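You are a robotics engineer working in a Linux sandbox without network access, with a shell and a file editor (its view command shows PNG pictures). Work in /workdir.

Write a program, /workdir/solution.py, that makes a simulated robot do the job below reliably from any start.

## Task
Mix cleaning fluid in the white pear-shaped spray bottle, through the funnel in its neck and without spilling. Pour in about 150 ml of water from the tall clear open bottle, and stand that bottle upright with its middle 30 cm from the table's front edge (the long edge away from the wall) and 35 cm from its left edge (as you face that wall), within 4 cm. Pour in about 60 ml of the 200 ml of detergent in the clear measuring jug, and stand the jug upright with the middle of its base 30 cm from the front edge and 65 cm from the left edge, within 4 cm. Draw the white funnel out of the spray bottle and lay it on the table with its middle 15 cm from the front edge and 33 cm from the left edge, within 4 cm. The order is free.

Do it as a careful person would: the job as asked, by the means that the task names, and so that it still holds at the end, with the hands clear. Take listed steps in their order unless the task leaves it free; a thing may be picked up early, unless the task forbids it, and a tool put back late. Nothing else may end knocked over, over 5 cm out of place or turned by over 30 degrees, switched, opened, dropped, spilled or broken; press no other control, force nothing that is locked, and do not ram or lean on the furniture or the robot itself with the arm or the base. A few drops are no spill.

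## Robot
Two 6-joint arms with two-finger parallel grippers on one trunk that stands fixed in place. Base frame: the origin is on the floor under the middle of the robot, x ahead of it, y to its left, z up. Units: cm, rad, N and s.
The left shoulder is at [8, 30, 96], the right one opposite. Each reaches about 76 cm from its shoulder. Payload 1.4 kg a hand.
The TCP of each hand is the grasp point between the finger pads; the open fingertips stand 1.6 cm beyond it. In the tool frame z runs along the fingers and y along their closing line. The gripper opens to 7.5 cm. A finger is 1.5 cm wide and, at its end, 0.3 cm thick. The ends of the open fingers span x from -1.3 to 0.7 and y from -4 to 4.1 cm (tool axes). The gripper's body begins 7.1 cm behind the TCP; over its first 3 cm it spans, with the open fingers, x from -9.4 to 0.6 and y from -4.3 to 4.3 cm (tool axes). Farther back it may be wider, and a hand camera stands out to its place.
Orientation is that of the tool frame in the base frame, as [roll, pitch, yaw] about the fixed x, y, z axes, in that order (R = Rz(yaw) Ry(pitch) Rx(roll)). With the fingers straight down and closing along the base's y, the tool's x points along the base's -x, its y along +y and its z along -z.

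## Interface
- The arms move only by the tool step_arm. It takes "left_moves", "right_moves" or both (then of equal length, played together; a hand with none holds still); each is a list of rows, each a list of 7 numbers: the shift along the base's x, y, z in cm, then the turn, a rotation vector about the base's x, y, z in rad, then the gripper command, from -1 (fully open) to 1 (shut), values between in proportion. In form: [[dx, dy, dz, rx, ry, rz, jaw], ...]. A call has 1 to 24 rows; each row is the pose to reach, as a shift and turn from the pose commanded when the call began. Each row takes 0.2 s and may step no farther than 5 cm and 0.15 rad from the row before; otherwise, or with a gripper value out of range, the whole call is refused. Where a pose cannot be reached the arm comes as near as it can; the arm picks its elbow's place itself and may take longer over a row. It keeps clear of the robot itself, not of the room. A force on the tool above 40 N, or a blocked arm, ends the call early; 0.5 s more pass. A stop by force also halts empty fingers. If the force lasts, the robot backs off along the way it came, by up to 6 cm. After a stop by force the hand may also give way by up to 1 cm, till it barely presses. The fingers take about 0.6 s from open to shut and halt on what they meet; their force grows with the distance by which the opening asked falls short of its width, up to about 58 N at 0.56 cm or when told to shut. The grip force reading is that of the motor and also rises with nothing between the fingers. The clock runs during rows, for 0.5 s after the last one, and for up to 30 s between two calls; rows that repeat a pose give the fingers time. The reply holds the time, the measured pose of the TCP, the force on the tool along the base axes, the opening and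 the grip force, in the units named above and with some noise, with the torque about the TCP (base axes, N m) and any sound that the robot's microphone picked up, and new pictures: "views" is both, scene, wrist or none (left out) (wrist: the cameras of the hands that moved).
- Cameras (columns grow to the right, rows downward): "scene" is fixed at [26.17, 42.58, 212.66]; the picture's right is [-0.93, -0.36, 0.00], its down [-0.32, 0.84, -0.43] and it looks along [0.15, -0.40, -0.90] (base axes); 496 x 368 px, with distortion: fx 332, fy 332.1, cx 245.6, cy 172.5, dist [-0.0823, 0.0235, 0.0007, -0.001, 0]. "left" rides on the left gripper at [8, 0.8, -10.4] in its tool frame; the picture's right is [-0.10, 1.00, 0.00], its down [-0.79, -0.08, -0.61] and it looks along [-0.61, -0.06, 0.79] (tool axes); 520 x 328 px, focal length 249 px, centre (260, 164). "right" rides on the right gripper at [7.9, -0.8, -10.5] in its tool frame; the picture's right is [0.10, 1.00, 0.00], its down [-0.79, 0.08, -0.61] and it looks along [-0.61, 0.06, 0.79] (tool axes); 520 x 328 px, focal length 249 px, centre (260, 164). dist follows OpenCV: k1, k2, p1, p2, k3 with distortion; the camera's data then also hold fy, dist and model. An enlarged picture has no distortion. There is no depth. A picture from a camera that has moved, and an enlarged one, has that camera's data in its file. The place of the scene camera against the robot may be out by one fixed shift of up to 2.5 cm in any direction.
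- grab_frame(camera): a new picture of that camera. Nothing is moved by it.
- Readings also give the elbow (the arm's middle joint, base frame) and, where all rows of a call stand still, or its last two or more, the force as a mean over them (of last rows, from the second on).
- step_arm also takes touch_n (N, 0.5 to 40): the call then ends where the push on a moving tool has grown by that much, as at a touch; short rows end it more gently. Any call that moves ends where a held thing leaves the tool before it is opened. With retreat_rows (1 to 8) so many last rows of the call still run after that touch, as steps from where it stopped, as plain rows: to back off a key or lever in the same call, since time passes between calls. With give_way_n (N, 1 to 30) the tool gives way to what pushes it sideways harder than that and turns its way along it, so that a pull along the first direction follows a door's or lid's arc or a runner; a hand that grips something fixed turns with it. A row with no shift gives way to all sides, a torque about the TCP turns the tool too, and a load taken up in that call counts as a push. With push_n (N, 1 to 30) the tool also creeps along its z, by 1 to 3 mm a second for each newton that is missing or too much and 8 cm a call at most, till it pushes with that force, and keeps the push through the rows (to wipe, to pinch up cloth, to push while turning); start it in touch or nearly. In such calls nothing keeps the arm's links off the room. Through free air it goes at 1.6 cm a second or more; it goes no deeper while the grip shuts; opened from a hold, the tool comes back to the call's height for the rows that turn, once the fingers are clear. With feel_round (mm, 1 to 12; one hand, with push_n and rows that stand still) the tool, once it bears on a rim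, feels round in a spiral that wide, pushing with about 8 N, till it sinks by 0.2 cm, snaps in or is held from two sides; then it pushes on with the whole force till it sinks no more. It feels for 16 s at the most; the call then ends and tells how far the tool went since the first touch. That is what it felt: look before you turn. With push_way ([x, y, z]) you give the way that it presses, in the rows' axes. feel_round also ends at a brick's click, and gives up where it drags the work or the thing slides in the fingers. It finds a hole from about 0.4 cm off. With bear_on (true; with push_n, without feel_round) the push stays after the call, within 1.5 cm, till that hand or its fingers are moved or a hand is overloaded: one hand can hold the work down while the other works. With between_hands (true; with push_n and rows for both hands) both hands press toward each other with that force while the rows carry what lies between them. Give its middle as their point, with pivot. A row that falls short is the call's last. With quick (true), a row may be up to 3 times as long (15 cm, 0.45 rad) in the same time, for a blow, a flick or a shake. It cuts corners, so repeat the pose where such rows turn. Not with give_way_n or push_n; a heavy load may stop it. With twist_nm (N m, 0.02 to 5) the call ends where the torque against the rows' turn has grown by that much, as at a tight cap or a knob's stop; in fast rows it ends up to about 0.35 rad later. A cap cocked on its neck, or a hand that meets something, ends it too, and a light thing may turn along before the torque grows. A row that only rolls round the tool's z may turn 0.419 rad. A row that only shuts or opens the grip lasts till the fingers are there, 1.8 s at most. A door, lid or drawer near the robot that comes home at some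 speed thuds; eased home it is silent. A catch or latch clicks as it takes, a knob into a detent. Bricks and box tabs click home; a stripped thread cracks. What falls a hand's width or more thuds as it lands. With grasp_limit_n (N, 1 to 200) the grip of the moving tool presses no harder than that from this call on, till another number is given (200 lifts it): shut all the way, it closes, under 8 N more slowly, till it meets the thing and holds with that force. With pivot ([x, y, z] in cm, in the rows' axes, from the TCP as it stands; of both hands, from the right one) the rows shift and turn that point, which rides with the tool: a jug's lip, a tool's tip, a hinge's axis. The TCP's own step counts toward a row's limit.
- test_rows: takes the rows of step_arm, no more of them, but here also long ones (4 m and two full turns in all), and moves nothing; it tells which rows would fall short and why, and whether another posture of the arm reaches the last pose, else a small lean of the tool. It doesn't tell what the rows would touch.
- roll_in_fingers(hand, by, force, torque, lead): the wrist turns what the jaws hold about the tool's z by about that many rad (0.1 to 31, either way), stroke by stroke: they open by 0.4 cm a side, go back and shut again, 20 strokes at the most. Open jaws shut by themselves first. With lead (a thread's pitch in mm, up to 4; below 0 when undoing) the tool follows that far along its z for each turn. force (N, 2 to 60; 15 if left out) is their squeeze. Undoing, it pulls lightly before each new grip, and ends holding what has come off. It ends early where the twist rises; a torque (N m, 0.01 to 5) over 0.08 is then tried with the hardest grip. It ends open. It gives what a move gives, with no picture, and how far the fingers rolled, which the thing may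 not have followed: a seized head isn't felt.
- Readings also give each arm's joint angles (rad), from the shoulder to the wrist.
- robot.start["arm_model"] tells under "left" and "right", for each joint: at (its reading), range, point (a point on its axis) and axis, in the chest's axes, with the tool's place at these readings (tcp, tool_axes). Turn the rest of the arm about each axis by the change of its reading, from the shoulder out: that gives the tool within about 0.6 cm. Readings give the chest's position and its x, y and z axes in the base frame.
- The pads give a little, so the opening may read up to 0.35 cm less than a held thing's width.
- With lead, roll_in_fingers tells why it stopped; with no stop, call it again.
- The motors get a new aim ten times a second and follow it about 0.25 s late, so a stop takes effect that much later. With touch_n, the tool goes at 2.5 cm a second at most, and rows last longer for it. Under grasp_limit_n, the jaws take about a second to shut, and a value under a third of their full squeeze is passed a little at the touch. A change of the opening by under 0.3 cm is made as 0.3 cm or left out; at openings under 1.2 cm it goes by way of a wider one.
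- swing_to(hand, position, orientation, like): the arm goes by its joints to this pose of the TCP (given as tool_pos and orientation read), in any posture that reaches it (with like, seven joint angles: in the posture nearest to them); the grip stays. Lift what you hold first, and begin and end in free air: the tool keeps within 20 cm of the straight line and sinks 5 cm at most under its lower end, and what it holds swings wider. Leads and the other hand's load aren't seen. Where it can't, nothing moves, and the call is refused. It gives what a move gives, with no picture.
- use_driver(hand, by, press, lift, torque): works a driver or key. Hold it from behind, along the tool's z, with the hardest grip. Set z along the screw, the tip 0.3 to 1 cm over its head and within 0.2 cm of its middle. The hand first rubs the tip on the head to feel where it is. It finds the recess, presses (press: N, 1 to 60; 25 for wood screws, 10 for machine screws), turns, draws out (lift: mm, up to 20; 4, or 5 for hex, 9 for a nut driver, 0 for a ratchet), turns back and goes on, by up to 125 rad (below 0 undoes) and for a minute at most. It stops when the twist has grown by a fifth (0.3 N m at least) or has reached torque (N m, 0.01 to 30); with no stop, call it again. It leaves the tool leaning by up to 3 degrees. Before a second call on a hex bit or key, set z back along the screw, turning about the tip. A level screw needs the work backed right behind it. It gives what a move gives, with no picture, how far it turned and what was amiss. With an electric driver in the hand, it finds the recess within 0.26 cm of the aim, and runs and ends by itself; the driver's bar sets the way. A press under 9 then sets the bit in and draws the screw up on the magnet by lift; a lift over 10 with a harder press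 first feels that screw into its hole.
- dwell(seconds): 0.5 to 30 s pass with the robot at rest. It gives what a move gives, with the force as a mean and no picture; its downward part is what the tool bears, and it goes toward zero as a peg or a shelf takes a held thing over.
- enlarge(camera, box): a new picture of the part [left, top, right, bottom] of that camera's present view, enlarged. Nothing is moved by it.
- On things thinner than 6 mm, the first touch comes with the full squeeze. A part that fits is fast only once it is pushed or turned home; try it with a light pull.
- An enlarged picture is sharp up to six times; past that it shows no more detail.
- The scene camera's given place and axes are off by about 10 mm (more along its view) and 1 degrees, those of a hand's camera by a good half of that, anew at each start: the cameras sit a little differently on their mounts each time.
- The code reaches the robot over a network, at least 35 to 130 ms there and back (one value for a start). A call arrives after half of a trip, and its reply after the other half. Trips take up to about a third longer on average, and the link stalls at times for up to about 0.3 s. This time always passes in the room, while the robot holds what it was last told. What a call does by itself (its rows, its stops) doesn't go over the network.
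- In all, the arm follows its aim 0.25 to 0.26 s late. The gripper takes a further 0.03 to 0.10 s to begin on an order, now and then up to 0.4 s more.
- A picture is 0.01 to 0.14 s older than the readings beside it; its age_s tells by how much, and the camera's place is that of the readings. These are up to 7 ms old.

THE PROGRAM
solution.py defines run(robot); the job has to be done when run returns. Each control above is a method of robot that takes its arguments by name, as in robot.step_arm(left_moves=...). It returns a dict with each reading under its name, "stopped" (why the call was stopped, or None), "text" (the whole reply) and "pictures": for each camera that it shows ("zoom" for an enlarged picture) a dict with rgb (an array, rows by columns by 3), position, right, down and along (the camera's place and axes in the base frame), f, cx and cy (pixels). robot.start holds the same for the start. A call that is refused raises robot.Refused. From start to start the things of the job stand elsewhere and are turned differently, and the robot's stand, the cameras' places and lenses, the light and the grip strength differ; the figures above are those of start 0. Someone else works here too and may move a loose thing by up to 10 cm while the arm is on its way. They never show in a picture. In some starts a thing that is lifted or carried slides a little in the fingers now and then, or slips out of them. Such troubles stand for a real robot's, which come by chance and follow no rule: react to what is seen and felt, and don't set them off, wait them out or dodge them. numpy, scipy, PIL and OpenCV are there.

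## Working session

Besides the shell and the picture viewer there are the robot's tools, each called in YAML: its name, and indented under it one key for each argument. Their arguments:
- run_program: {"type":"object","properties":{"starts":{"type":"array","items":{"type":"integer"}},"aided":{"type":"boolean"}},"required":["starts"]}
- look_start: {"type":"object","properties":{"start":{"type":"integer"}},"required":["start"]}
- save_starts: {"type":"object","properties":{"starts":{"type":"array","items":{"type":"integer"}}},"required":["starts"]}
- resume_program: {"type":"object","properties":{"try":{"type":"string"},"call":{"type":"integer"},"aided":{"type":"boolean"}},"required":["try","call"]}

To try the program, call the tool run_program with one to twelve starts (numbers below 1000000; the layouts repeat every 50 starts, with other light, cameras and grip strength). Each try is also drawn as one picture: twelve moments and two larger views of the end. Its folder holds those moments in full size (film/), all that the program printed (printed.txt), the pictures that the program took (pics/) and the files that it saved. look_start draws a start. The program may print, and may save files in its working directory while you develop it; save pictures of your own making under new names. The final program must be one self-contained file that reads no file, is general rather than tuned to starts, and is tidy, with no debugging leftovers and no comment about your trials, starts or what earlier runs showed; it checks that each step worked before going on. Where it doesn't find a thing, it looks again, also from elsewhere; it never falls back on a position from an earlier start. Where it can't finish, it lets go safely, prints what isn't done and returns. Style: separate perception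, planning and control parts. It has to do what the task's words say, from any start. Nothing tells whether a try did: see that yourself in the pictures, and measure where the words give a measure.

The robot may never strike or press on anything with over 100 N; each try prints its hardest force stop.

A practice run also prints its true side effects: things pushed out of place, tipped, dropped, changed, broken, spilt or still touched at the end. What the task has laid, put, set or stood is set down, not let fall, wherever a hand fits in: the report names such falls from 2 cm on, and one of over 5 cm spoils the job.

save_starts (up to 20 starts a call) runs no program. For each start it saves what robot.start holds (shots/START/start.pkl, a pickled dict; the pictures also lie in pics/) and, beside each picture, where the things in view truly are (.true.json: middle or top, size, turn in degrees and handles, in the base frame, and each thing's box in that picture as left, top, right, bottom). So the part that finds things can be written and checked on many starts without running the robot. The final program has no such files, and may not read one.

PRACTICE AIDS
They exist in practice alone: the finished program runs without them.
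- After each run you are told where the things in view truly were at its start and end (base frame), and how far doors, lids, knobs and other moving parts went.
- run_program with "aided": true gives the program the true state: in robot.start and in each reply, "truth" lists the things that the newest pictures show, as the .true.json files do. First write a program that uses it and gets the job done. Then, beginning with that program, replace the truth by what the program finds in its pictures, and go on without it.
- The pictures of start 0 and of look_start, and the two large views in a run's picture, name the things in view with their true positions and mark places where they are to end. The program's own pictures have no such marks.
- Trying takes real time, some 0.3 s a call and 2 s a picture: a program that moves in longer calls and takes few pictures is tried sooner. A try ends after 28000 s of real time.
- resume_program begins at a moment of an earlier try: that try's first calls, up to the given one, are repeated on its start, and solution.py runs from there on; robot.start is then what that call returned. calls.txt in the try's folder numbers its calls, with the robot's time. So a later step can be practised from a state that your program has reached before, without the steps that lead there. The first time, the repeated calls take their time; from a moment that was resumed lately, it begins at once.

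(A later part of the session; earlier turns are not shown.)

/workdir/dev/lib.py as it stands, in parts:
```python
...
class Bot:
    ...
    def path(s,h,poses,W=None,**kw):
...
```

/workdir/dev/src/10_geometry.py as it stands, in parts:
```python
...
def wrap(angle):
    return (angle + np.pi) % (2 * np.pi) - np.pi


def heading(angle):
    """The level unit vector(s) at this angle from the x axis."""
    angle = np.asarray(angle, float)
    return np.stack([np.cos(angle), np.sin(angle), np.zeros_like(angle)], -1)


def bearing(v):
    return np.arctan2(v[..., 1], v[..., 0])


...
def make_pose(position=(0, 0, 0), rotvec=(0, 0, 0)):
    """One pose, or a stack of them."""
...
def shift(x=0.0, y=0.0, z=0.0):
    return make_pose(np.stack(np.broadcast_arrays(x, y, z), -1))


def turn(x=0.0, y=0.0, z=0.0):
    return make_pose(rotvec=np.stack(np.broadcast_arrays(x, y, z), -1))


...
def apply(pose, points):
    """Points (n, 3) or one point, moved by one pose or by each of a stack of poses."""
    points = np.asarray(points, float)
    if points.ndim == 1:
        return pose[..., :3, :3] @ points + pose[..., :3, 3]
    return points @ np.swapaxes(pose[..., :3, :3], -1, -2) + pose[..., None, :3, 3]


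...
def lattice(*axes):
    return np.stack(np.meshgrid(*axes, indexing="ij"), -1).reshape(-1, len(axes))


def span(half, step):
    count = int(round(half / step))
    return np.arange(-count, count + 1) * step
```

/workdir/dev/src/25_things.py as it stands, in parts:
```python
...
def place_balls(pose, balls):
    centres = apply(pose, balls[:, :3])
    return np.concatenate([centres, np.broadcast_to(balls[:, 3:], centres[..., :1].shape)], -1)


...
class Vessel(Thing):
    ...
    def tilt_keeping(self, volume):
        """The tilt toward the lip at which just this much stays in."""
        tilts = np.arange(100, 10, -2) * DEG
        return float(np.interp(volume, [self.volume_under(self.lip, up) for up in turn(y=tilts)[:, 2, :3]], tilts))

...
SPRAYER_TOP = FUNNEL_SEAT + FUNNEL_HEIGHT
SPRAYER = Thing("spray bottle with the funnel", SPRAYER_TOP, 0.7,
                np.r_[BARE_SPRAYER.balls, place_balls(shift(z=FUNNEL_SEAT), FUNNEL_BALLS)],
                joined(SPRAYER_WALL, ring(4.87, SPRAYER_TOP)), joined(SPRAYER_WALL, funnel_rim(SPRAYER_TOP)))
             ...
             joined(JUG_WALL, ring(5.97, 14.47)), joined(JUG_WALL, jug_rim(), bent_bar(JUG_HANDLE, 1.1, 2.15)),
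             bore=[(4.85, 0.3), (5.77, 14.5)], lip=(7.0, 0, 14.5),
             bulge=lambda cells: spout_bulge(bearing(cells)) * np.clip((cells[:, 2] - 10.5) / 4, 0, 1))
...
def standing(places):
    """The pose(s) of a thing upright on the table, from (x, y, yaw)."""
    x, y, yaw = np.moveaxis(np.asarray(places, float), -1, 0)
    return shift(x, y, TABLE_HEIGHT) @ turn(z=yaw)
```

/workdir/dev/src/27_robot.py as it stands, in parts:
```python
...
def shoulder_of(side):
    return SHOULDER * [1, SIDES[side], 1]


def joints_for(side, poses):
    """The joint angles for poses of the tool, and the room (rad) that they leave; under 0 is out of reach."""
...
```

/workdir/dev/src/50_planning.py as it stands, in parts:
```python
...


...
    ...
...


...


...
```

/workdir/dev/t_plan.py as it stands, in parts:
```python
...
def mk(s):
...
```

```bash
            raise Trouble(f"the {arm.side} hand does not see the {thing.name}")
        if enlarged:
            picture = arm.camera.close_up(arm.opening, place_balls(pose_of(values), thing.balls))
            self._hide_others(picture, camera, middle, thing, arm)
            values, _ = refine(picture, thing.outline, pose_of, values, spread, (5, 3, 3))
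        arm.camera.latest = picture
        return values

    def sight_held(self, arm, watcher):
        """Looks, from either hand, at how the thing lies in the arm's fingers; returns how far it has slid."""
        thing = arm.held
        view = inverse(watcher.pose @ watcher.camera.mount) @ arm.pose
        seat = inverse(arm.hold)
        values = self._fit_from(watcher, thing, lambda step: view @ nudge(step, np.zeros(3)) @ seat,
                                [0.8] * 3 + [4 * DEG] * 3, watcher is not arm)
        arm.hold = inverse(nudge(values, np.zeros(3)) @ seat)
        return np.linalg.norm(place_balls(inverse(arm.hold), thing.balls) - place_balls(seat, thing.balls), axis=1).max()
E
cat > dev/src/50_planning.py <<'E'
# ----------------------------------------------------------------------------------------------
# Planning: free space and routes
# ----------------------------------------------------------------------------------------------

TOO_RISKY = 20.0
LIFT = 3.5


def tool_pose(position, azimuth, pitch):
    """The tool pointing toward the azimuth and down by the pitch, with its camera under it."""
    return make_pose(position) @ turn(z=azimuth) @ turn(y=np.pi / 2 + pitch)


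def rest_pose(side):
    return tool_pose((29, 38 * SIDES[side], 113), 17 * DEG * SIDES[side], 20 * DEG)


def clearance(balls, obstacles):
    """For each set of balls in a stack, the narrowest gap to the obstacles."""
    flat = balls.reshape(-1, 4)
    gaps = (cdist(flat[:, :3], obstacles[:, :3]) - obstacles[:, 3]).min(1, initial=99) - flat[:, 3]
    return gaps.reshape(balls.shape[:-1]).min(-1)


def shortfall(value, enough):
    return np.maximum(1 - value / enough, 0) ** 2


class Space:
    """The room that one arm has, with a given opening and maybe a thing in its fingers."""

    def __init__(self, world, arm, opening, thing=None, hold=None):
        self.arm = arm
        self.obstacles = world.balls(arm, thing)
        self.clutter = world.clutter
        self.hand = hand_balls(opening)
        self.cargo = np.zeros((0, 4)) if hold is None else place_balls(inverse(hold), thing.balls)

    def risk(self, poses):
        """For each pose of the tool: 0 where all is wide, more near things and near the joints' ends."""
        flat = poses.reshape(-1, 4, 4)
        joints, room = joints_for(self.arm.side, self.arm.to_reading(flat))
        risks = np.full(len(flat), np.inf)
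        reachable = np.flatnonzero(room > 0.04)
        for first in range(0, len(reachable), 200):
            part = reachable[first:first + 200]
            links = arm_balls(self.arm.side, joints[part]) + np.r_[self.arm.bias[:3], 0]
            own = np.concatenate([place_balls(flat[part], self.hand), links], 1)
            balls = np.concatenate([own, place_balls(flat[part], self.cargo)], 1)
            gap, height = clearance(balls, self.obstacles), (own[..., 2] - own[..., 3]).min(1) - TABLE_HEIGHT
            risks[part] = (6 * shortfall(gap, 4) + 20 * shortfall(gap, 0.6) + 25 * shortfall(height, 2)
                           + 3 * shortfall(room[part], 0.3)
                           + 2 * np.minimum(shortfall(clearance(balls, self.clutter), 2), 3))
        return risks.reshape(poses.shape[:-2])

    def route(self, start, goal):
        """Poses by which straight moves lead from start to goal."""
        rng, count = np.random.default_rng(0), 250
        steps = np.clip(rng.uniform(-0.2, 1.2, (count, 1)), 0, 1) * difference(goal, start)
        vias = nudge(steps, start[:3, 3]) @ start
        scale = rng.uniform(0.2, 1, count)
        vias[:, :3, :3] = turn(z=rng.normal(0, 20 * DEG, count) * scale)[:, :3, :3] @ vias[:, :3, :3]
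        vias[:, :3, 3] += rng.uniform((-24, -16, -3), (6, 16, 22), (count, 3)) * scale[:, None]
        cargo = place_balls(vias, self.cargo)
        aloft = (cargo[..., 2] - cargo[..., 3]).min(1, initial=999) > TABLE_HEIGHT + LIFT - 0.5
        nodes = np.concatenate([[start, goal], vias[aloft & (self.risk(vias) < 2)][:60]])
        limit = max(TOO_RISKY, np.nan_to_num(self.risk(nodes[:2]), posinf=0).max() + 1)
        costs = 6 + cdist(nodes[:, :3, 3], nodes[:, :3, 3]) + 10 * cdist(*[nodes[:, :3, :3].reshape(-1, 9)] * 2)
        checked = set()
        while True:
            lengths, previous = dijkstra(costs, indices=0, return_predecessors=True)
            if not np.isfinite(lengths[1]):
                raise Trouble(f"there is no free way for the {self.arm.side} arm")
            path = [1]
            while path[0]:
                path.insert(0, previous[path[0]])
            legs = set(zip(path, path[1:])) - checked
            if not legs:
                return nodes[path[1:]]
            for a, b in legs:
                risks = self.risk(between(nodes[a], nodes[b]))
                costs[a, b] = costs[b, a] = costs[a, b] + 4 * risks.sum() if risks.max() < limit else np.inf
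                checked |= {(a, b), (b, a)}


# ----------------------------------------------------------------------------------------------
# Planning: grips, places and pours
# ----------------------------------------------------------------------------------------------

# way: poses of the tool in the thing's frame; it looks from the first two and shuts at the last.
# widths: between which openings the fingers halt if they have the thing.
Grip = namedtuple("Grip", "way opening force widths")
Choice = namedtuple("Choice", "cost arm grip place target")

# While a vessel tips, its lip stays this far short of the funnel's middle and this far over its rim.
POUR_WAYS = {BOTTLE: {"tilt": [0, 25, 45, 58, 72, 90], "short": [9, 6, 3, 1.5, 1, 1], "over": [6, 8, 9, 7, 4.5, 3.5]},
             JUG: {"tilt": [0, 25, 45, 60, 80], "short": [7, 5, 2.5, 1.2, 1.2], "over": [5, 6, 7, 3.8, 3]}}
GAUGE_TILT = 45 * DEG


def side_grips(vessel):
    """Grips from which a roll of the wrist tips the vessel, to the left or to the right."""
    for azimuth in (-np.pi / 2, np.pi / 2):
        if vessel is BOTTLE:
            way = [tool_pose(13.5 * UP + (0.6 - back) * heading(azimuth), azimuth, pitch * DEG)
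                   for back, pitch in ((15, 28), (7, 10), (0, 10))]
            yield Grip(np.array(way), FULL_OPENING, 200, (5.0, 6.2))
        else:
            way = [tool_pose([-9.65, 0, height] - back * heading(azimuth), azimuth, pitch * DEG)
                   for back, height, pitch in ((10, 11, 28), (4.5, 8.7, 20), (0, 8.7, 20))]
            yield Grip(np.array(way), 3.2, 200, (0.6, 1.6))


def rim_grips(thing):
    """Grips that come down astride the rim, away from the jug's spout and handle or the funnel's tab."""
    if thing is JUG:
        angles = np.r_[45:150:10, -45:-150:-10]
        radius, stops, force, widths = 5.85, ((9, 19.5, 33), (0, 17.3, 33), (0, 13.2, 35)), 200, (0.3, 1.3)
    else:
        angles = np.r_[40:321:10]
        radius, stops, force, widths = 4.55, ((8, 12.8, 24), (0, 12.2, 21), (0, 9.1, 27)), 20, (0.08, 0.9)
    for angle in angles * DEG:
        for azimuth in (angle - np.pi / 2, angle + np.pi / 2):
            way = [tool_pose(radius * heading(angle) - back * heading(azimuth) + height * UP, azimuth, pitch * DEG)
                   for back, height, pitch in stops]
            yield Grip(np.array(way), 3.0, force, widths)


def handling_costs(world, arm, thing, grip, places, stops=3):
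    """The risk of taking the thing from each of these places, or (by two stops of the way) of leaving it there."""
    hold = grip.way[-1]
    empty = Space(world, arm, grip.opening, thing).risk(places[:, None] @ grip.way[-stops:]).max(1)
    laden = np.full(len(places), np.inf)
    open_to = empty < TOO_RISKY
    lifted = shift(z=np.array([0, LIFT])) @ places[open_to, None] @ hold
    laden[open_to] = Space(world, arm, grip.widths[1], thing, hold).risk(lifted).max(1)
    return np.maximum(empty, laden)


def plan_put(world, arm, thing, grip, goal):
    """The cheapest pose in which to leave the thing at the goal, and its cost."""
    offsets = np.r_[[[0, 0, 0]], 1.5 * heading(np.arange(0, 360, 60) * DEG)]
    resting = np.eye(4)[None]
    if thing is FUNNEL:     # on its side, with the tab where it keeps the funnel from rolling
        resting = shift(z=0.45) @ turn(y=65 * DEG) @ turn(z=np.array([-46, 46]) * DEG)
        resting = make_pose(-apply(resting, FUNNEL_MIDDLE) * [1, 1, 0]) @ resting
    offset, yaw, rest = lattice(range(len(offsets)), range(0, 360, 10), range(len(resting))).T
    places = standing(np.c_[goal[:2] + offsets[offset, :2], yaw * DEG]) @ resting[rest]
    costs = handling_costs(world, arm, thing, grip, places, 2) + 1.0 * (offset > 0)
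    return places[costs.argmin()], costs.min()


def pour_poses(sprayer, vessel, direction, tilts):
    """Poses of the vessel as it tips over the funnel toward this direction."""
    way = POUR_WAYS[vessel]
    short, over = (np.interp(np.divide(tilts, DEG), way["tilt"], way[key]) for key in ("short", "over"))
    mouth = make_pose(sprayer[:3, 3] + SPRAYER_TOP * UP)
    return mouth @ turn(z=direction) @ shift(-short, 0, over) @ turn(y=tilts) @ make_pose(-vessel.lip)


def pour_tilts(vessel, kept):
    return np.linspace(0, vessel.tilt_keeping(kept) + 6 * DEG, 12)


def plan_pour(world, arm, vessel, grip, kept):
    """The cheapest direction in which to tip the vessel till it keeps this much, and its cost."""
    directions = np.arange(0, 360, 5) * DEG
    poses = pour_poses(world.places[SPRAYER], vessel, directions[:, None], pour_tilts(vessel, kept)) @ grip.way[-1]
    risks = Space(world, arm, grip.widths[1], vessel, grip.way[-1]).risk(poses)
    costs = risks.max(1) + 0.3 * risks.mean(1) + 0.3 * np.cos(directions) ** 2
    return directions[costs.argmin()], costs.min()


def pouring_grips(world, vessel, kept, goal):
    """The arms and grips with which the vessel can be poured from and stood at its goal, with that cost."""
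    for arm in world.arms:
        for grip in side_grips(vessel):
            cost = plan_pour(world, arm, vessel, grip, kept)[1] + plan_put(world, arm, vessel, grip, goal)[1]
            if cost < TOO_RISKY:
                yield arm, grip, cost


def cheapest(choices, what):
    best = min(choices, key=lambda choice: choice.cost, default=None)
    if best is None or not best.cost < 2 * TOO_RISKY:
        raise Trouble(f"no arm has room to {what}")
    return best


def pick_choices(world, vessel, grips):
    """Ways to take the vessel, as it stands, with one of the pouring grips."""
    places = world.places[vessel] @ turn(z=np.arange(0, 360 if vessel.round else 1, 5) * DEG)
    for arm, grip, later in grips:
        slant = wrap(bearing((places @ grip.way[-1])[:, :3, 2]) - bearing(places[:, :3, 3] - shoulder_of(arm.side)))
        costs = handling_costs(world, arm, vessel, grip, places) + 0.5 * slant ** 2
        if costs.min() < TOO_RISKY:
            yield Choice(costs.min() + later, arm, grip, places[costs.argmin()], None)


def turn_choices(world, grips):
    """Ways to take the jug by its rim and stand it where its handle is within reach, or nearer to that."""
    place, yaws = world.places[JUG], np.arange(0, 360, 12) * DEG
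    spots = lattice(world.table[0, 3] + np.arange(12, 27, 3.5), place[1, 3] + span(12, 4))
    targets = standing(np.c_[np.repeat(spots, len(yaws), 0), np.tile(yaws, len(spots))])
    later = np.full((len(spots), len(yaws)), np.inf)
    for arm, grip, cost in grips:
        costs = handling_costs(world, arm, JUG, grip, targets).reshape(later.shape)
        later = np.minimum(later, cost + ndimage.maximum_filter1d(costs, 3, mode="wrap"))
    apart = np.abs(wrap(yaws[:, None] - yaws))
    later = (later[:, None] + 4 * (apart > 0.01) + 2 * apart).min(2).ravel()
    later += 0.05 * np.linalg.norm(targets[:, :3, 3] - place[:3, 3], axis=1)
    for grip in rim_grips(JUG):
        for arm in world.arms:
            first = handling_costs(world, arm, JUG, grip, place[None])[0]
            if first < TOO_RISKY:
                costs = 3 + first + later + handling_costs(world, arm, JUG, grip, targets, 2)
                yield Choice(costs.min(), arm, grip, place, targets[costs.argmin()])


def draw_poses(seated, arm, lean):
    """Poses of the funnel on its way up through the neck. Leaning it toward the arm saves reach."""
    axis = np.cross(UP, unit((shoulder_of(arm.side) - seated[:3, 3]) * [1, 1, 0]))
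    rises, shares = np.array([1.2, 2.5, 4.0, 6.0]), np.array([0.2, 0.5, 0.8, 1.0])
    leaning = nudge(np.c_[np.zeros((4, 3)), lean * shares[:, None] * axis], apply(seated, (16.5 - FUNNEL_SEAT) * UP))
    return leaning @ shift(z=rises) @ seated


def funnel_choices(world, goal):
    """Ways to take the funnel and draw it out, such that it can be laid at its goal."""
    seated = world.places[SPRAYER] @ shift(z=FUNNEL_SEAT)
    leans = np.array([0, 8, 16, 24]) * DEG
    for arm in world.arms:
        space = Space(world, arm, 3.0, SPRAYER)
        draws = np.array([draw_poses(seated, arm, lean) for lean in leans])
        for grip in rim_grips(FUNNEL):
            costs = space.risk(seated @ grip.way).max() + space.risk(draws @ grip.way[-1]).max(1) + 3 * leans
            if costs.min() < TOO_RISKY:
                cost = costs.min() + plan_put(world, arm, FUNNEL, grip, goal)[1]
                yield Choice(cost, arm, grip, seated, leans[costs.argmin()])


def plan_watch(world, watcher, arm, direction, volume, kept):
    """A pose from which the free hand's camera sees the spray bottle and the liquid in the vessel over it."""
    vessel, sprayer = arm.held, world.places[SPRAYER]
    way = pour_poses(sprayer, vessel, direction, np.r_[GAUGE_TILT, pour_tilts(vessel, kept)[::3]])
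    swept = [arm.balls(pose @ arm.hold) for pose in way]
    space = Space(world, watcher, FULL_OPENING)
    space.obstacles = np.concatenate([space.obstacles, *swept, *place_balls(way, vessel.balls)]) + [0, 0, 0, 2]
    surface = apply(way[0], vessel.filled(volume, way[0, 2, :3])[-2000::100])
    sights = [(surface, 10, [vessel]), (apply(way[0], vessel.balls[:, :3]), 10, [vessel]),
              (apply(sprayer, lattice([-3, 3], [-3, 3], np.linspace(0, SPRAYER_TOP, 6))), 8, [vessel, SPRAYER])]
    target = (apply(way[0], vessel.middle) + apply(sprayer, SPRAYER.middle)) / 2
    eyes = lattice(np.arange(14, 48, 5.0), target[1] + SIDES[watcher.side] * np.arange(0, 50, 5.0), [104, 109, 114, 119])
    rays = unit(target - eyes)
    rolls, leads = lattice(span(90, 30), [16, 22, 30]).T * DEG
    aimed = tool_pose(eyes, bearing(rays), -np.arcsin(rays[:, 2]))[:, None]
    poses = aimed @ turn(z=rolls) @ turn(y=leads) @ make_pose(-watcher.camera.mount[:3, 3])
    costs = space.risk(poses) + (2 * (rays @ heading(direction)) ** 2 + 0.005 * (eyes[:, 2] - surface[0, 2]) ** 2
                                 + 0.004 * (np.linalg.norm(target - eyes, axis=1) - 36) ** 2)[:, None]
    for points, weight, but in sights:
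        blockers = np.r_[swept[0], world.balls(arm, watcher, *but)]
        seen = watcher.camera.covers(apply(inverse(poses), points)) & in_sight(eyes, points, blockers)[:, None]
        costs += weight * (1 - seen.mean(2))
    if not np.isfinite(costs.min()):
        raise Trouble(f"the {watcher.side} hand has no place to watch from")
    return poses.reshape(-1, 4, 4)[costs.argmin()]


def in_sight(eyes, points, balls):
    """For each eye and each point: whether no ball lies between them."""
    rays, centres = points - eyes[:, None], balls[:, :3] - eyes[:, None]
    along = np.clip(rays @ np.swapaxes(centres, 1, 2) / dot(rays, rays)[..., None], 0, 1)
    return (np.linalg.norm(along[..., None] * rays[:, :, None] - centres[:, None], axis=-1) > balls[:, 3]).all(2)
E
cat > dev/src/60_control.py <<'E'
# ----------------------------------------------------------------------------------------------
# Control
# ----------------------------------------------------------------------------------------------


class Arm:
    """One arm. Its joints are soft, so every command leads its goal by what the load will pull it down."""

    ROW_SHIFT, ROW_TURN, ROW_WEIGHT = 3.2, 0.11, 0.9    # the most that one row changes at full pace
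    ROWS = 24

    def __init__(self, robot, side):
        self.robot, self.side = robot, side
        self.camera = HandCamera(robot, side)
        self.bias = np.zeros(6)             # shift and turn of the hand, from its reading to its place
        self.sightings = 0
        self.held = self.hold = None        # the thing in the fingers, and the tool's pose in its frame
        self.load = np.zeros(4)             # centre of gravity in the tool's frame, and weight
        self.jaw = -1.0
        self._note(robot.start)
        self.goal = self.sent = self.reading    # what the arm should read, and what it was told for that

    def _note(self, reply):
        self.reading = reading_pose(reply, self.side)
        self.opening = reply[self.side + "_gripper_width"]

    def to_place(self, readings):
        return nudge(self.bias, readings[..., :3, 3]) @ readings

    def to_reading(self, poses):
        return nudge(-self.bias, poses[..., :3, 3]) @ poses

    @property
    def pose(self):
        """Where the tool is."""
        return self.to_place(self.reading)

    @property
    def aim(self):
        """Where the tool is meant to be."""
        return self.to_place(self.goal)

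    def balls(self, pose=None):
        pose = self.pose if pose is None else pose
        links = arm_balls(self.side, joints_for(self.side, self.to_reading(pose))[0]) + np.r_[self.bias[:3], 0]
        return np.r_[place_balls(pose, hand_balls(self.opening)), links]

    def _lead(self, readings, loads):
        joints, room = joints_for(self.side, readings)
        led = skeleton(self.side, joints - sag(self.side, joints, loads))[2]
        return np.where((room > -0.05)[..., None, None], led, readings)

    def _send(self, commands, **options):
        rows = [[*map(float, difference(command, self.sent)), float(self.jaw)] for command in commands]
        reply = self.robot.step_arm(**{self.side + "_moves": rows}, **options)
        self._note(reply)
        self.sent = commands[-1]
        lost = self.held is not None and self.jaw > 0.99 and self.opening < self.grip.widths[0]
        if lost:
            self.held, self.load = None, np.zeros(4)
        if lost or reply.get("stopped") or "out of reach" in reply["text"]:
            self.goal, self.sent = self.reading, self._lead(self.reading, self.load)
            raise Trouble(f"the {self.side} arm " + ("lost what it held" if lost else
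                                                     f"stopped: {reply.get('stopped') or 'out of reach'}"))

    def move(self, poses, pace=1.0, loads=None):
        """Goes straight through these poses, easing in and out, while the load changes to those given."""
        knots = np.concatenate([[self.goal], self.to_reading(np.reshape(poses, (-1, 4, 4)))])
        loads = np.r_[[self.load], np.broadcast_to(self.load if loads is None else loads, (len(knots) - 1, 4))]
        steps = np.array([difference(end, start) for start, end in zip(knots, knots[1:])])
        efforts = np.max([np.linalg.norm(steps[:, :3], axis=1) / self.ROW_SHIFT,
                          np.linalg.norm(steps[:, 3:], axis=1) / self.ROW_TURN,
                          np.abs(np.diff(loads[:, 3])) / self.ROW_WEIGHT], 0)
        times = np.r_[0, np.cumsum(efforts / pace + 1e-3)]
        calls = int(np.ceil(times[-1] / (self.ROWS - 2)))
        count = min(int(np.ceil(times[-1] / calls)) + 2, self.ROWS)
        speeds = np.tile(np.minimum(np.minimum(np.arange(count), np.arange(count)[::-1]) + 1, 3), calls)
        moments = np.minimum(np.cumsum(speeds) / speeds.sum(), 1) * times[-1]
        for part in moments.reshape(calls, count):
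            values = np.stack([np.interp(part, times, column) for column in np.c_[knots[:, :3, 3], loads].T], -1)
            goals = make_pose(values[:, :3], Slerp(times, Rotation.from_matrix(knots[:, :3, :3]))(part).as_rotvec())
            self.goal, self.load = goals[-1], values[-1, 3:]
            self._send(self._lead(goals, values[:, 3:]))

    def settle(self, within=0.25):
        """Makes up for what friction has left between the tool and its goal."""
        for _ in range(2):
            miss = difference(self.goal, self.reading)
            if np.linalg.norm(miss[:3]) + 5 * np.linalg.norm(miss[3:]) < within:
                return
            if np.linalg.norm(miss[:3]) > 3:
                raise Trouble(f"something holds the {self.side} hand back")
            self._send([nudge(np.clip(miss, [-2] * 3 + [-0.07] * 3, [2] * 3 + [0.07] * 3), self.sent[:3, 3]) @ self.sent])

    def wait(self, seconds):
        self._note(self.robot.dwell(seconds=seconds))

    def set_opening(self, opening):
        """The fingers take this opening during the next move."""
        self.jaw = 1 - 2 * opening / FULL_OPENING

    def shut(self, thing, grip, place):
        self.jaw = 1.0
        self._send([self.sent] * 3, grasp_limit_n=grip.force)
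        if not grip.widths[0] < self.opening < grip.widths[1]:
            return False
        self.held, self.grip, self.hold = thing, grip, inverse(place) @ self.pose
        return True

    def let_go(self, opening):
        self.held = None
        self.set_opening(opening)
        self._send([self.sent] * 2)

    def burden(self, volume=0.0, tilt=0.0):
        """The load that the held thing makes."""
        return place_balls(inverse(self.hold), self.held.load(volume, tilt)[None])[0]

    def present_grip(self):
        """The grip, put right for how the thing lies in the fingers now."""
        return self.grip._replace(way=self.hold @ inverse(self.grip.way[-1]) @ self.grip.way)
E
sed -i 's/^FUNNEL_HEIGHT = 9.7/FUNNEL_HEIGHT = 9.7\nFUNNEL_MIDDLE = (0.95, 0, FUNNEL_HEIGHT \/ 2)/' dev/src/25_things.py
sed -i 's/return np.concatenate(\[place_balls(place, thing.balls) for/return np.concatenate([np.zeros((0, 4))] + [place_balls(place, thing.balls) for/' dev/src/38_world.py
cat > dev/t_plan.py <<'E'
import sys,time; sys.path.insert(0,'/workdir/dev')
from core import *
class Fake:
    def __init__(s,st): s.start=pickle.load(open(f'/workdir/shots/{st}/start.pkl','rb'))
def mk(s):
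    f=Fake(s); arms=[Arm(f,h) for h in SIDES]; w=World(f,arms); tr=truth(s)
    for a in arms: a.goal=a.sent=a.reading=rest_pose(a.side)
    w.table=standing([*(tr['T'][:2]+[-40.5,60]),0]); w.places={SPRAYER:tr['S'],JUG:tr['J'],BOTTLE:tr['W']}
    w.clutter=place_balls(w.table,np.c_[lattice([30,32.5,35],[-84,-87,-90],[2]),[2.5]*9]); return w,arms
az=lambda p:bearing(p[:3,2])/DEG
if __name__=='__main__':
  for s in range(int(sys.argv[1]),int(sys.argv[2])):
    w,arms=mk(s); G={BOTTLE:apply(w.table,(30,-35,0)),JUG:apply(w.table,(30,-65,0)),FUNNEL:apply(w.table,(15,-33,0))}; t0=time.time(); o='%2d'%s
    try:
        for v,kept in((BOTTLE,150),(JUG,140)):
            for k in range(4):
                g=list(pouring_grips(w,v,kept,G[v])); ch=list(pick_choices(w,v,g))
                if v is JUG and min([c.cost for c in ch]+[99])>3+min(x[2] for x in g): ch+=list(turn_choices(w,g))
                c=cheapest(ch,v.name)
                if c.target is None: break
                o+=' | turn %s %.1f %d>%d'%(c.arm.side[0],c.cost,bearing(-c.place[:3,0])/DEG,bearing(-c.target[:3,0])/DEG); w.places[v]=c.target
            d,cp=plan_pour(w,c.arm,v,c.grip,kept); p,cq=plan_put(w,c.arm,v,c.grip,G[v])
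            o+=' | %s %s az%d %.1f pour%d %.1f put%d %.1f'%(v.name[0],c.arm.side[0],az(c.place@c.grip.way[-1]),c.cost-cp-cq,wrap(d)/DEG,cp,az(p@c.grip.way[-1]),cq); w.places[v]=p
        c=cheapest(funnel_choices(w,G[FUNNEL]),'funnel'); p,cq=plan_put(w,c.arm,FUNNEL,c.grip,G[FUNNEL])
        o+=' | F %s %.1f az%d lean%d put %.1f'%(c.arm.side[0],c.cost-cq,az(c.place@c.grip.way[-1]),c.target/DEG,cq)
    except (Trouble,ValueError) as e: o+=' !! '+str(e)
    print(o,'%.0fs'%(time.time()-t0))
E
export OMP_NUM_THREADS=1; python dev/t_plan.py 0 20 > /tmp/a & python dev/t_plan.py 20 40 > /tmp/b; wait; cat /tmp/a /tmp/b
```

```text
 0 | w l az-10 0.0 pour-75 6.9 put-50 0.0 !! min() iterable argument is empty 0s
 1 | w l az-5 0.0 pour-90 6.8 put-50 0.0 !! min() iterable argument is empty 0s
 2 | w l az-14 0.0 pour45 7.0 put-49 0.0 !! min() iterable argument is empty 0s
 3 | w l az-10 0.0 pour-109 6.8 put-50 0.0 !! min() iterable argument is empty 0s
 4 | w l az-10 0.0 pour-104 7.0 put-50 0.0 !! min() iterable argument is empty 0s
 5 | w l az-24 0.0 pour-135 6.8 put-70 0.0 | turn r 3.6 8>-48 | m r az42 0.2 pour109 0.5 put-39 0.0 | F r 0.0 az19 lean0 put 0.0 3s
 6 | w l az-15 0.0 pour-125 7.2 put-40 0.0 | m r az42 0.3 pour90 2.1 put-49 0.0 | F r 0.4 az29 lean8 put 0.0 1s
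 7 | w l az-14 0.0 pour49 6.9 put-49 0.0 !! min() iterable argument is empty 0s
 8 | w l az-24 0.0 pour35 6.9 put-49 0.0 !! min() iterable argument is empty 0s
 9 | w l az-4 0.0 pour80 6.7 put-59 0.0 | m r az-7 0.1 pour-35 2.1 put59 0.0 | F l 0.4 az-60 lean8 put 0.0 1s
10 | w l az-9 0.0 pour35 6.9 put-59 0.0 | m l az-94 0.3 pour40 1.5 put-49 1.2 | F l 0.4 az-60 lean8 put 0.0 1s
11 | w r az34 0.0 pour-104 6.8 put-20 0.3 | turn r 3.9 8>-72 | m r az18 0.2 pour80 0.8 put-49 0.0 | F r 0.4 az27 lean8 put 0.0 2s
12 | w l az-5 0.0 pour-114 6.9 put-50 0.0 !! min() iterable argument is empty 0s
13 | w l az-24 0.2 pour35 6.9 put-49 0.0 !! min() iterable argument is empty 0s
14 | w l az-5 0.0 pour-104 6.8 put-60 0.0 | m l az-82 0.5 pour40 2.7 put-59 0.5 | F l 0.4 az-33 lean8 put 0.0 1s
15 | w l az-34 2.6 pour35 7.0 put-39 0.0 | m r az6 0.1 pour90 0.9 put-49 0.0 | F r 0.4 az-20 lean8 put 0.0 1s
16 | w l az-20 0.2 pour-99 7.0 put-50 0.0 !! min() iterable argument is empty 0s
17 | w l az-9 0.0 pour29 7.2 put-70 0.0 | m r az21 0.0 pour104 1.0 put-49 0.0 | F l 0.4 az-66 lean8 put 0.0 1s
18 | w l az-15 0.0 pour-80 7.0 put-50 0.0 !! min() iterable argument is empty 0s
19 | w l az-20 0.0 pour-80 7.2 put-60 0.0 !! min() iterable argument is empty 0s
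20 | w l az-10 0.0 pour-80 6.9 put-70 0.0 | turn r 4.1 176>-132 | m r az-41 0.3 pour104 1.0 put-49 0.0 | F l 0.4 az-9 lean8 put 0.0 3s
21 | w l az-5 0.0 pour-94 6.8 put-50 0.0 !! min() iterable argument is empty 0s
22 | w l az-14 0.0 pour35 6.9 put-49 0.0 | turn r 4.7 171>-144 | m r az-53 0.3 pour94 1.6 put-49 0.0 | F r 0.4 az-10 lean8 put 0.0 2s
23 | w l az-14 0.0 pour35 6.9 put-49 0.0 !! min() iterable argument is empty 0s
24 | w l az-15 0.0 pour-109 6.8 put-50 0.0 | m r az-7 0.0 pour99 2.3 put-49 0.0 | F l 0.5 az-47 lean8 put 0.0 1s
25 | w l az-10 0.0 pour-125 6.8 put-50 0.0 !! min() iterable argument is empty 0s
26 | w l az-15 0.0 pour-80 6.7 put-70 0.0 | turn r 3.6 -173>131 | m r az41 0.2 pour-49 0.6 put39 0.0 | F l 0.6 az-70 lean8 put 0.0 3s
27 | w l az-9 0.0 pour15 7.3 put-49 0.0 !! min() iterable argument is empty 0s
28 | w l az-19 0.0 pour35 6.9 put-49 0.0 !! min() iterable argument is empty 0s
29 | w l az-15 0.0 pour-80 7.0 put-60 0.0 | m l az-96 0.3 pour40 1.5 put-49 1.2 | F l 0.4 az-60 lean8 put 0.0 1s
30 | w l az-24 0.0 pour35 6.9 put-70 0.0 | turn r 3.5 0>-60 | m r az29 0.1 pour99 0.5 put-49 0.0 | F r 0.0 az0 lean0 put 0.1 2s
31 | w l az-15 0.0 pour-94 6.8 put-50 0.0 | m r az4 0.0 pour99 4.1 put-49 0.0 | F l 0.8 az-63 lean8 put 0.0 1s
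32 | w l az-4 0.0 pour9 7.1 put-49 0.0 !! min() iterable argument is empty 0s
33 | w l az-9 0.0 pour90 6.8 put-59 0.0 | m r az-5 0.0 pour-35 2.1 put49 0.0 | F l 0.3 az-42 lean0 put 0.0 1s
34 | w l az-4 0.0 pour35 6.9 put-49 0.0 !! min() iterable argument is empty 0s
35 | w l az-10 0.0 pour-85 6.9 put-50 0.0 !! min() iterable argument is empty 0s
36 | w l az-14 0.0 pour35 6.9 put-49 0.0 !! min() iterable argument is empty 0s
37 | w l az-9 0.0 pour35 7.1 put-49 0.0 !! min() iterable argument is empty 0s
38 | w l az-9 0.0 pour35 6.9 put-59 0.0 | m l az-82 0.1 pour40 1.5 put-49 1.2 | F l 0.4 az-60 lean8 put 0.0 1s
39 | w l az-15 0.0 pour-75 6.9 put-50 0.0 | turn r 5.9 -5>59 | m r az-30 0.1 pour-39 2.9 put49 0.0 | F r 0.4 az43 lean8 put 0.4 2s
```

```bash
cd /workdir && cat > /tmp/d.py <<'E'
import sys; sys.path.insert(0,'/workdir/dev')
from t_plan import *
print([ (v,round(JUG.tilt_keeping(v)/DEG,1)) for v in(240,200,140,84)],[ (v,round(BOTTLE.tilt_keeping(v)/DEG,1)) for v in(400,320,270,170,120)])
for s in(0,2):
    w,arms=mk(s); G={BOTTLE:apply(w.table,(30,-35,0)),JUG:apply(w.table,(30,-65,0))}
    for v,a in((BOTTLE,arms[0]),(JUG,arms[1]),(JUG,arms[0])):
        for g in side_grips(v):
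            dirs=np.arange(-180,180,5)*DEG; T=pour_tilts(v,140); P=pour_poses(w.places[SPRAYER],v,dirs[:,None],T)@g.way[-1]
            q,room=joints_for(a.side,P); i=room.min(1).argmax(); sp=Space(w,a,g.widths[1],v,g.way[-1])
            print(s,v.name,a.side,dirs[i]/DEG,'put',plan_put(w,a,v,g,G[v])[1],'\n room',room[i],q[i,room[i].argmin()],'\n gap',clearance(place_balls(P[i],sp.cargo),sp.obstacles),P[i,-1,:3,3])
        w.places[BOTTLE]=standing([*G[BOTTLE][:2],0])
E
python /tmp/d.py
```

```text
[(240, 60.9), (200, 62.9), (140, 66.3), (84, 70.0)] [(400, 69.0), (320, 76.9), (270, 79.5), (170, 83.8), (120, 85.9)]
0 water bottle left 45.0 put 0.0 
 room [0.68 0.64 0.6  0.56 0.53 0.49 0.49 0.52 0.57 0.6  0.61 0.47] [-0.57  0.38  1.46 -0.27 -0.39 -1.59] 
 gap [2.91 3.02 3.2  3.53 3.71 4.06 3.94 3.31 2.68 2.16 2.34 2.53] [ 49.3  -10.15 119.97]
0 water bottle left -115.0 put 0.0 
 room [0.64 0.6  0.57 0.53 0.5  0.47 0.48 0.51 0.56 0.6  0.61 0.47] [-0.47  0.38  1.3   0.02  0.15  0.71] 
 gap [2.91 3.04 3.22 3.56 3.73 4.08 3.95 3.33 2.7  2.18 2.35 2.54] [ 61.12   6.74 119.97]
0 measuring jug right 100.0 put 0.0 
 room [ 0.55  0.46  0.36  0.28  0.19  0.1   0.01 -0.05 -0.03 -0.01 -0.03 -0.04] [ 0.36  0.65  0.24  0.95 -0.42 -0.72] 
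 gap [1.47 1.59 1.77 2.02 2.31 2.56 2.99 3.35 2.56 1.73 1.98 2.37] [ 58.25 -14.02 131.7 ]
0 measuring jug right -40.0 put 0.0 
 room [ 0.6   0.5   0.4   0.31  0.22  0.12  0.03 -0.04 -0.03 -0.01 -0.03 -0.05] [0.44 0.71 0.24 0.77 0.76 1.18] 
 gap [3.11 3.27 3.46 3.7  3.93 4.08 4.34 4.55 3.74 2.89 3.04 2.92] [ 47.16   5.18 131.7 ]
0 measuring jug left 35.0 put inf 
 room [ 0.51  0.41  0.32  0.22  0.13  0.03 -0.06 -0.14 -0.13 -0.12 -0.14 -0.16] [-0.51  0.74  0.24  0.74 -0.78 -1.17] 
 gap [3.18 3.34 3.53 3.76 3.99 4.13 4.39 4.6  3.79 2.94 3.06 2.94] [ 46.54  -9.17 131.7 ]
0 measuring jug left -105.0 put inf 
 room [ 0.42  0.33  0.24  0.16  0.07 -0.01 -0.09 -0.16 -0.14 -0.12 -0.13 -0.14] [-0.43  0.69  0.24  0.91  0.41  0.73] 
 gap [-4.25 -4.17 -3.79 -3.28 -2.72 -2.14 -1.66 -1.29 -1.25 -1.26 -0.34  0.81] [ 59.25   8.99 131.7 ]
2 water bottle left 40.0 put 0.0 
 room [0.59 0.54 0.49 0.45 0.4  0.36 0.35 0.37 0.41 0.44 0.45 0.45] [-0.55  0.49  1.15  0.06 -0.46 -0.82] 
 gap [2.91 3.07 3.25 3.58 3.75 4.1  3.97 3.34 2.71 2.19 2.37 2.55] [ 52.05  -9.42 119.97]
2 water bottle left -105.0 put 0.0 
 room [0.56 0.52 0.48 0.43 0.39 0.35 0.35 0.37 0.41 0.44 0.45 0.46] [-0.52  0.49  1.15  0.05  0.39  0.83] 
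 gap [2.23 2.22 2.36 2.69 2.92 3.27 3.31 2.76 2.32 2.05 2.25 2.48] [ 62.86   7.55 119.97]
2 measuring jug right 100.0 put 0.0 
 room [ 0.38  0.29  0.21  0.12  0.04 -0.04 -0.12 -0.19 -0.17 -0.14 -0.16 -0.17] [ 0.33  0.7   0.24  0.9  -0.4  -0.73] 
 gap [3.11 3.27 3.46 3.7  3.93 4.08 4.34 4.55 3.74 2.89 3.04 2.92] [ 61.65 -13.92 131.7 ]
2 measuring jug right -45.0 put 0.0 
 room [ 0.39  0.3   0.21  0.13  0.05 -0.04 -0.12 -0.18 -0.17 -0.14 -0.16 -0.17] [0.62 0.69 0.24 0.9  0.41 0.73] 
 gap [3.19 3.35 3.54 3.77 4.   4.14 4.4  4.6  3.8  2.95 3.06 2.94] [ 51.26   6.04 131.7 ]
2 measuring jug left 40.0 put inf 
 room [ 0.31  0.22  0.14  0.05 -0.04 -0.12 -0.21 -0.27 -0.26 -0.24 -0.26 -0.28] [-0.5   0.78  0.24  0.69 -0.71 -1.19] 
 gap [3.18 3.34 3.53 3.76 3.99 4.13 4.39 4.6  3.79 2.94 3.06 2.94] [ 50.56  -9.88 131.7 ]
2 measuring jug left -100.0 put inf 
 room [ 0.36  0.27  0.17  0.08 -0.01 -0.1  -0.19 -0.26 -0.26 -0.24 -0.27 -0.28] [-0.6   0.78  0.24  0.69  0.75  1.18] 
 gap [-3.92 -4.53 -4.87 -3.64 -3.59 -2.65 -2.08 -1.72 -1.68 -1.65 -0.77  0.3 ] [ 61.65   9.32 131.7 ]
```

```bash
cd /workdir && python - <<'E'
p='/workdir/dev/src/50_planning.py'; s=open(p).read()
a=s.index('def pour_poses'); b=s.index('def pouring_grips')
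s=s[:a]+'''def pour_poses(sprayer, vessel, stance, tilts):
    """Poses of the vessel as it tips over the funnel.

    The stance is the direction it tips to, and a bank about its own axis, which saves reach.
    """
    way, (direction, bank) = POUR_WAYS[vessel], stance
    short, over = (np.interp(np.divide(tilts, DEG), way["tilt"], way[key]) for key in ("short", "over"))
    lip = make_pose(sprayer[:3, 3] + SPRAYER_TOP * UP) @ turn(z=direction) @ shift(-short, 0, over)
    return lip @ turn(y=tilts) @ make_pose(-vessel.lip) @ turn(z=bank)


def pour_tilts(vessel, kept):
    return np.linspace(0, vessel.tilt_keeping(kept) + 5 * DEG, 10)


def plan_pour(world, arm, vessel, grip, kept):
    """The cheapest stance in which to tip the vessel till it keeps this much, and its cost."""
    stances = lattice(np.arange(0, 360, 8), span(24, 6)) * DEG
    poses = pour_poses(world.places[SPRAYER], vessel, stances.T[..., None], pour_tilts(vessel, kept)) @ grip.way[-1]
    risks = Space(world, arm, np.mean(grip.widths), vessel, grip.way[-1]).risk(poses)
    costs = risks.max(1) + 0.3 * risks.mean(1) + 0.5 * np.cos(stances[:, 0]) ** 2
    costs += (2 if vessel.round else 20) * stances[:, 1] ** 2 + 0.5 * SIDES[arm.side] * np.sin(stances[:, 0]) + 0.5
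    return stances[costs.argmin()], costs.min()


'''+s[b:]
s=s.replace('"short": [7, 5, 2.5, 1.2, 1.2], "over": [5, 6, 7, 3.8, 3]','"short": [9, 6, 3.5, 1.6, 1.4], "over": [4, 5, 6.5, 5, 4]')
s=s.replace('def plan_watch(world, watcher, arm, direction,','def plan_watch(world, watcher, arm, stance,').replace('pour_poses(sprayer, vessel, direction, np.r_','pour_poses(sprayer, vessel, stance, np.r_').replace('rays @ heading(direction)','rays @ heading(stance[0])')
s=s.replace('Space(world, arm, grip.widths[1], thing, hold)','Space(world, arm, np.mean(grip.widths), thing, hold)')
s=s.replace('''    costs = handling_costs(world, arm, thing, grip, places, 2) + 1.0 * (offset > 0)''','''    costs = handling_costs(world, arm, thing, grip, places, 2) + 1.0 * (offset > 0)''')
s=s.replace('''    return np.maximum(empty, laden)
''','''    slant = wrap(bearing((places @ hold)[:, :3, 2]) - bearing(places[:, :3, 3] - shoulder_of(arm.side)))
    return np.maximum(empty, laden) + 0.5 * slant ** 2
''').replace('''        slant = wrap(bearing((places @ grip.way[-1])[:, :3, 2]) - bearing(places[:, :3, 3] - shoulder_of(arm.side)))
        costs = handling_costs(world, arm, vessel, grip, places) + 0.5 * slant ** 2
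''','''        costs = handling_costs(world, arm, vessel, grip, places)
''')
open(p,'w').write(s)
p='/workdir/dev/src/25_things.py'; s=open(p).read()
s=s.replace('lip=(7.0, 0, 14.5)','lip=(5.77, 0, 14.5)')
open(p,'w').write(s)
p='/workdir/dev/t_plan.py'; s=open(p).read()
s=s.replace('pour%d %.1f','pour%d/%d %.1f').replace('wrap(d)/DEG','*np.round(wrap(d)/DEG)')
open(p,'w').write(s)
E
export OMP_NUM_THREADS=1; python dev/t_plan.py 0 20 > /tmp/a & python dev/t_plan.py 20 40 > /tmp/b; wait; cat /tmp/a /tmp/b
```

```text
 0 | w l az-10 0.0 pour-104/-18 1.7 put-30 0.0 | m r az-6 0.0 pour112/-12 2.3 put10 0.0 | F r 0.6 az43 lean8 put 0.1 1s
 1 | w l az-5 0.0 pour-104/-18 1.6 put-30 0.0 | m r az-10 0.1 pour-56/12 2.7 put39 0.1 | F l 1.1 az-18 lean8 put 0.1 1s
 2 | w l az-14 0.0 pour40/12 3.3 put-39 0.1 | turn r 6.3 171>-120 | m r az-30 0.1 pour104/-12 2.7 put10 0.0 | F r 3.7 az0 lean24 put 0.2 2s
 3 | w l az-10 0.0 pour-104/-18 1.6 put-40 0.1 | m r az-22 0.1 pour-48/12 2.8 put30 0.1 | F r 0.9 az21 lean8 put 0.0 1s
 4 | w l az-10 0.0 pour-96/-18 1.6 put-30 0.0 | m r az6 0.0 pour-48/12 2.7 put39 0.1 | F r 0.6 az28 lean8 put 0.0 1s
 5 | w l az-24 0.0 pour-88/-24 1.6 put-20 0.0 | turn r 4.3 8>-60 | m r az29 0.1 pour96/0 0.8 put10 0.0 | F r 0.0 az30 lean0 put 0.1 3s
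 6 | w r az44 0.0 pour-72/-18 2.6 put0 1.5 | m r az42 0.3 pour96/-6 1.0 put0 0.0 | F r 0.4 az-10 lean8 put 0.0 1s
 7 | w l az-14 0.0 pour48/18 3.0 put-29 0.0 | m r az-1 0.0 pour-56/12 2.7 put49 0.3 | F r 1.6 az32 lean8 put 0.0 1s
 8 | w l az-24 0.0 pour48/18 2.7 put-19 0.0 | turn r 4.8 -172>-108 | m r az-17 0.0 pour104/-6 1.2 put10 0.0 | F r 1.1 az39 lean8 put 0.0 3s
 9 | w l az-4 0.0 pour24/18 2.7 put-19 0.0 | m r az-7 0.1 pour-40/6 2.1 put59 0.3 | F l 0.4 az-50 lean8 put 0.0 1s
10 | w l az-9 0.0 pour24/18 2.7 put-19 0.0 | m l az-94 0.3 pour56/-6 2.1 put-49 1.2 | F l 0.4 az-50 lean8 put 0.0 1s
11 | w r az34 0.0 pour-80/-24 2.6 put-20 0.6 | turn r 4.7 8>-72 | m r az18 0.2 pour88/0 0.9 put-9 0.0 | F r 0.4 az27 lean8 put 0.0 2s
12 | w l az-5 0.0 pour-104/-18 1.6 put-30 0.0 | turn r 5.0 6>-60 | m r az29 0.1 pour104/-6 1.4 put10 0.0 | F l 1.1 az-39 lean8 put 0.0 3s
13 | w l az-24 0.2 pour48/18 2.7 put-19 0.0 | m r az7 0.0 pour-48/6 2.3 put59 0.4 | F r 1.1 az39 lean8 put 0.0 1s
14 | w l az-5 0.0 pour-104/-24 1.6 put-20 0.0 | m l az-82 0.5 pour48/-6 2.2 put-59 0.6 | F r 0.4 az26 lean8 put 0.0 1s
15 | w r az-9 2.8 pour88/18 1.6 put0 1.0 | m r az6 0.1 pour96/0 0.9 put0 0.0 | F r 0.4 az-20 lean8 put 0.0 1s
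16 | w l az-20 0.2 pour-96/-24 1.6 put-30 0.0 | turn r 4.7 -5>-60 | m r az29 0.1 pour112/-6 1.3 put10 0.0 | F r 0.4 az33 lean8 put 0.0 2s
17 | w l az-10 0.0 pour-72/-12 2.6 put-40 0.1 | m r az21 0.0 pour96/-6 1.0 put10 0.0 | F l 0.4 az-66 lean8 put 0.0 1s
18 | w l az-15 0.0 pour-80/-12 3.8 put-20 0.0 | m r az0 0.0 pour-48/6 2.3 put59 0.4 | F r 1.1 az39 lean8 put 0.0 1s
19 | w l az-19 0.0 pour24/18 2.7 put-49 0.2 | m r az7 0.0 pour104/-12 1.7 put10 0.0 | F l 0.8 az-51 lean8 put 0.0 1s
20 | w l az-10 0.0 pour-88/-18 1.6 put-20 0.0 | turn r 4.8 176>-120 | m r az-30 0.1 pour96/-6 1.0 put10 0.0 | F l 0.4 az-69 lean8 put 0.0 3s
21 | w l az-5 0.0 pour-104/-18 1.8 put-20 0.0 | turn r 6.1 -179>-108 | m r az-17 0.1 pour112/-12 2.5 put10 0.0 | F r 0.7 az46 lean8 put 0.1 2s
22 | w l az-14 0.0 pour32/12 3.3 put-19 0.0 | turn r 4.6 171>-120 | m r az-30 0.1 pour96/-6 1.0 put0 0.0 | F r 0.4 az-10 lean8 put 0.0 3s
23 | w l az-14 0.0 pour40/18 2.7 put-19 0.0 | turn r 4.7 -9>-72 | m r az18 0.0 pour104/-6 1.2 put10 0.0 | F r 1.1 az39 lean8 put 0.0 3s
24 | w l az-15 0.0 pour-96/-18 1.6 put-20 0.0 | m r az-7 0.0 pour104/-6 1.1 put10 0.0 | F l 0.5 az-47 lean8 put 0.0 1s
25 | w l az-10 0.0 pour-104/-12 2.2 put-30 0.0 | m r az9 0.0 pour104/-12 2.4 put10 0.0 | F r 3.8 az29 lean24 put 0.0 1s
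26 | w l az-15 0.0 pour-96/-18 1.6 put-30 0.0 | turn r 4.6 -173>-108 | m r az-17 0.1 pour120/0 1.1 put10 0.0 | F l 0.6 az-70 lean8 put 0.0 3s
27 | w l az-9 0.0 pour24/12 4.0 put-19 0.0 | turn r 5.4 -178>-108 | m r az-17 0.1 pour96/-12 1.7 put10 0.0 | F r 1.7 az-9 lean8 put 0.2 2s
28 | w l az-19 0.0 pour48/18 2.7 put-19 0.0 | turn r 4.8 -175>-108 | m r az-17 0.0 pour104/-6 1.2 put10 0.0 | F r 1.1 az39 lean8 put 0.0 2s
29 | w l az-14 0.0 pour24/18 2.7 put-19 0.0 | m l az-96 0.3 pour56/-6 2.1 put-49 1.2 | F l 0.4 az-50 lean8 put 0.0 1s
30 | w l az-24 0.0 pour24/18 2.7 put-29 0.0 | turn r 4.3 0>-60 | m r az29 0.1 pour96/0 0.8 put10 0.0 | F r 0.0 az0 lean0 put 0.1 2s
31 | w l az-15 0.0 pour-88/-18 1.6 put-20 0.0 | m r az4 0.0 pour120/-6 2.1 put10 0.0 | F l 0.8 az-63 lean8 put 0.0 1s
32 | w l az-4 0.0 pour40/18 2.7 put-49 0.1 | m r az-1 0.0 pour-48/12 2.8 put39 0.1 | F r 1.6 az27 lean8 put 0.8 1s
33 | w l az-10 0.0 pour-72/-18 1.7 put-30 0.1 | m r az-5 0.0 pour-48/6 2.1 put39 0.2 | F l 0.3 az-42 lean0 put 0.0 1s
34 | w l az-4 0.0 pour48/18 2.7 put-19 0.0 | m r az0 0.0 pour-48/6 2.3 put59 0.4 | F r 1.1 az39 lean8 put 0.0 1s
35 | w l az-10 0.0 pour-104/-18 1.9 put-40 0.1 | turn r 6.0 173>-108 | m r az-17 0.1 pour104/-12 2.3 put10 0.0 | F r 2.3 az45 lean16 put 0.0 2s
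36 | w l az-14 0.0 pour32/18 2.8 put-19 0.0 | turn r 4.9 8>-60 | m r az29 0.1 pour104/-6 1.2 put10 0.0 | F r 1.1 az39 lean8 put 0.0 2s
37 | w l az-9 0.0 pour24/18 2.7 put-29 0.0 | turn r 4.6 -20>-72 | m r az18 0.0 pour104/-6 1.3 put10 0.0 | F r 1.0 az39 lean8 put 0.0 2s
38 | w l az-9 0.0 pour24/18 2.7 put-19 0.0 | m l az-82 0.1 pour56/-6 2.1 put-49 1.2 | F l 0.4 az-50 lean8 put 0.0 1s
39 | w l az-15 0.0 pour-88/-18 1.6 put-20 0.0 | turn r 5.6 -5>-72 | m r az18 0.1 pour112/-6 2.0 put10 0.0 | F r 0.4 az63 lean8 put 0.5 2s
```

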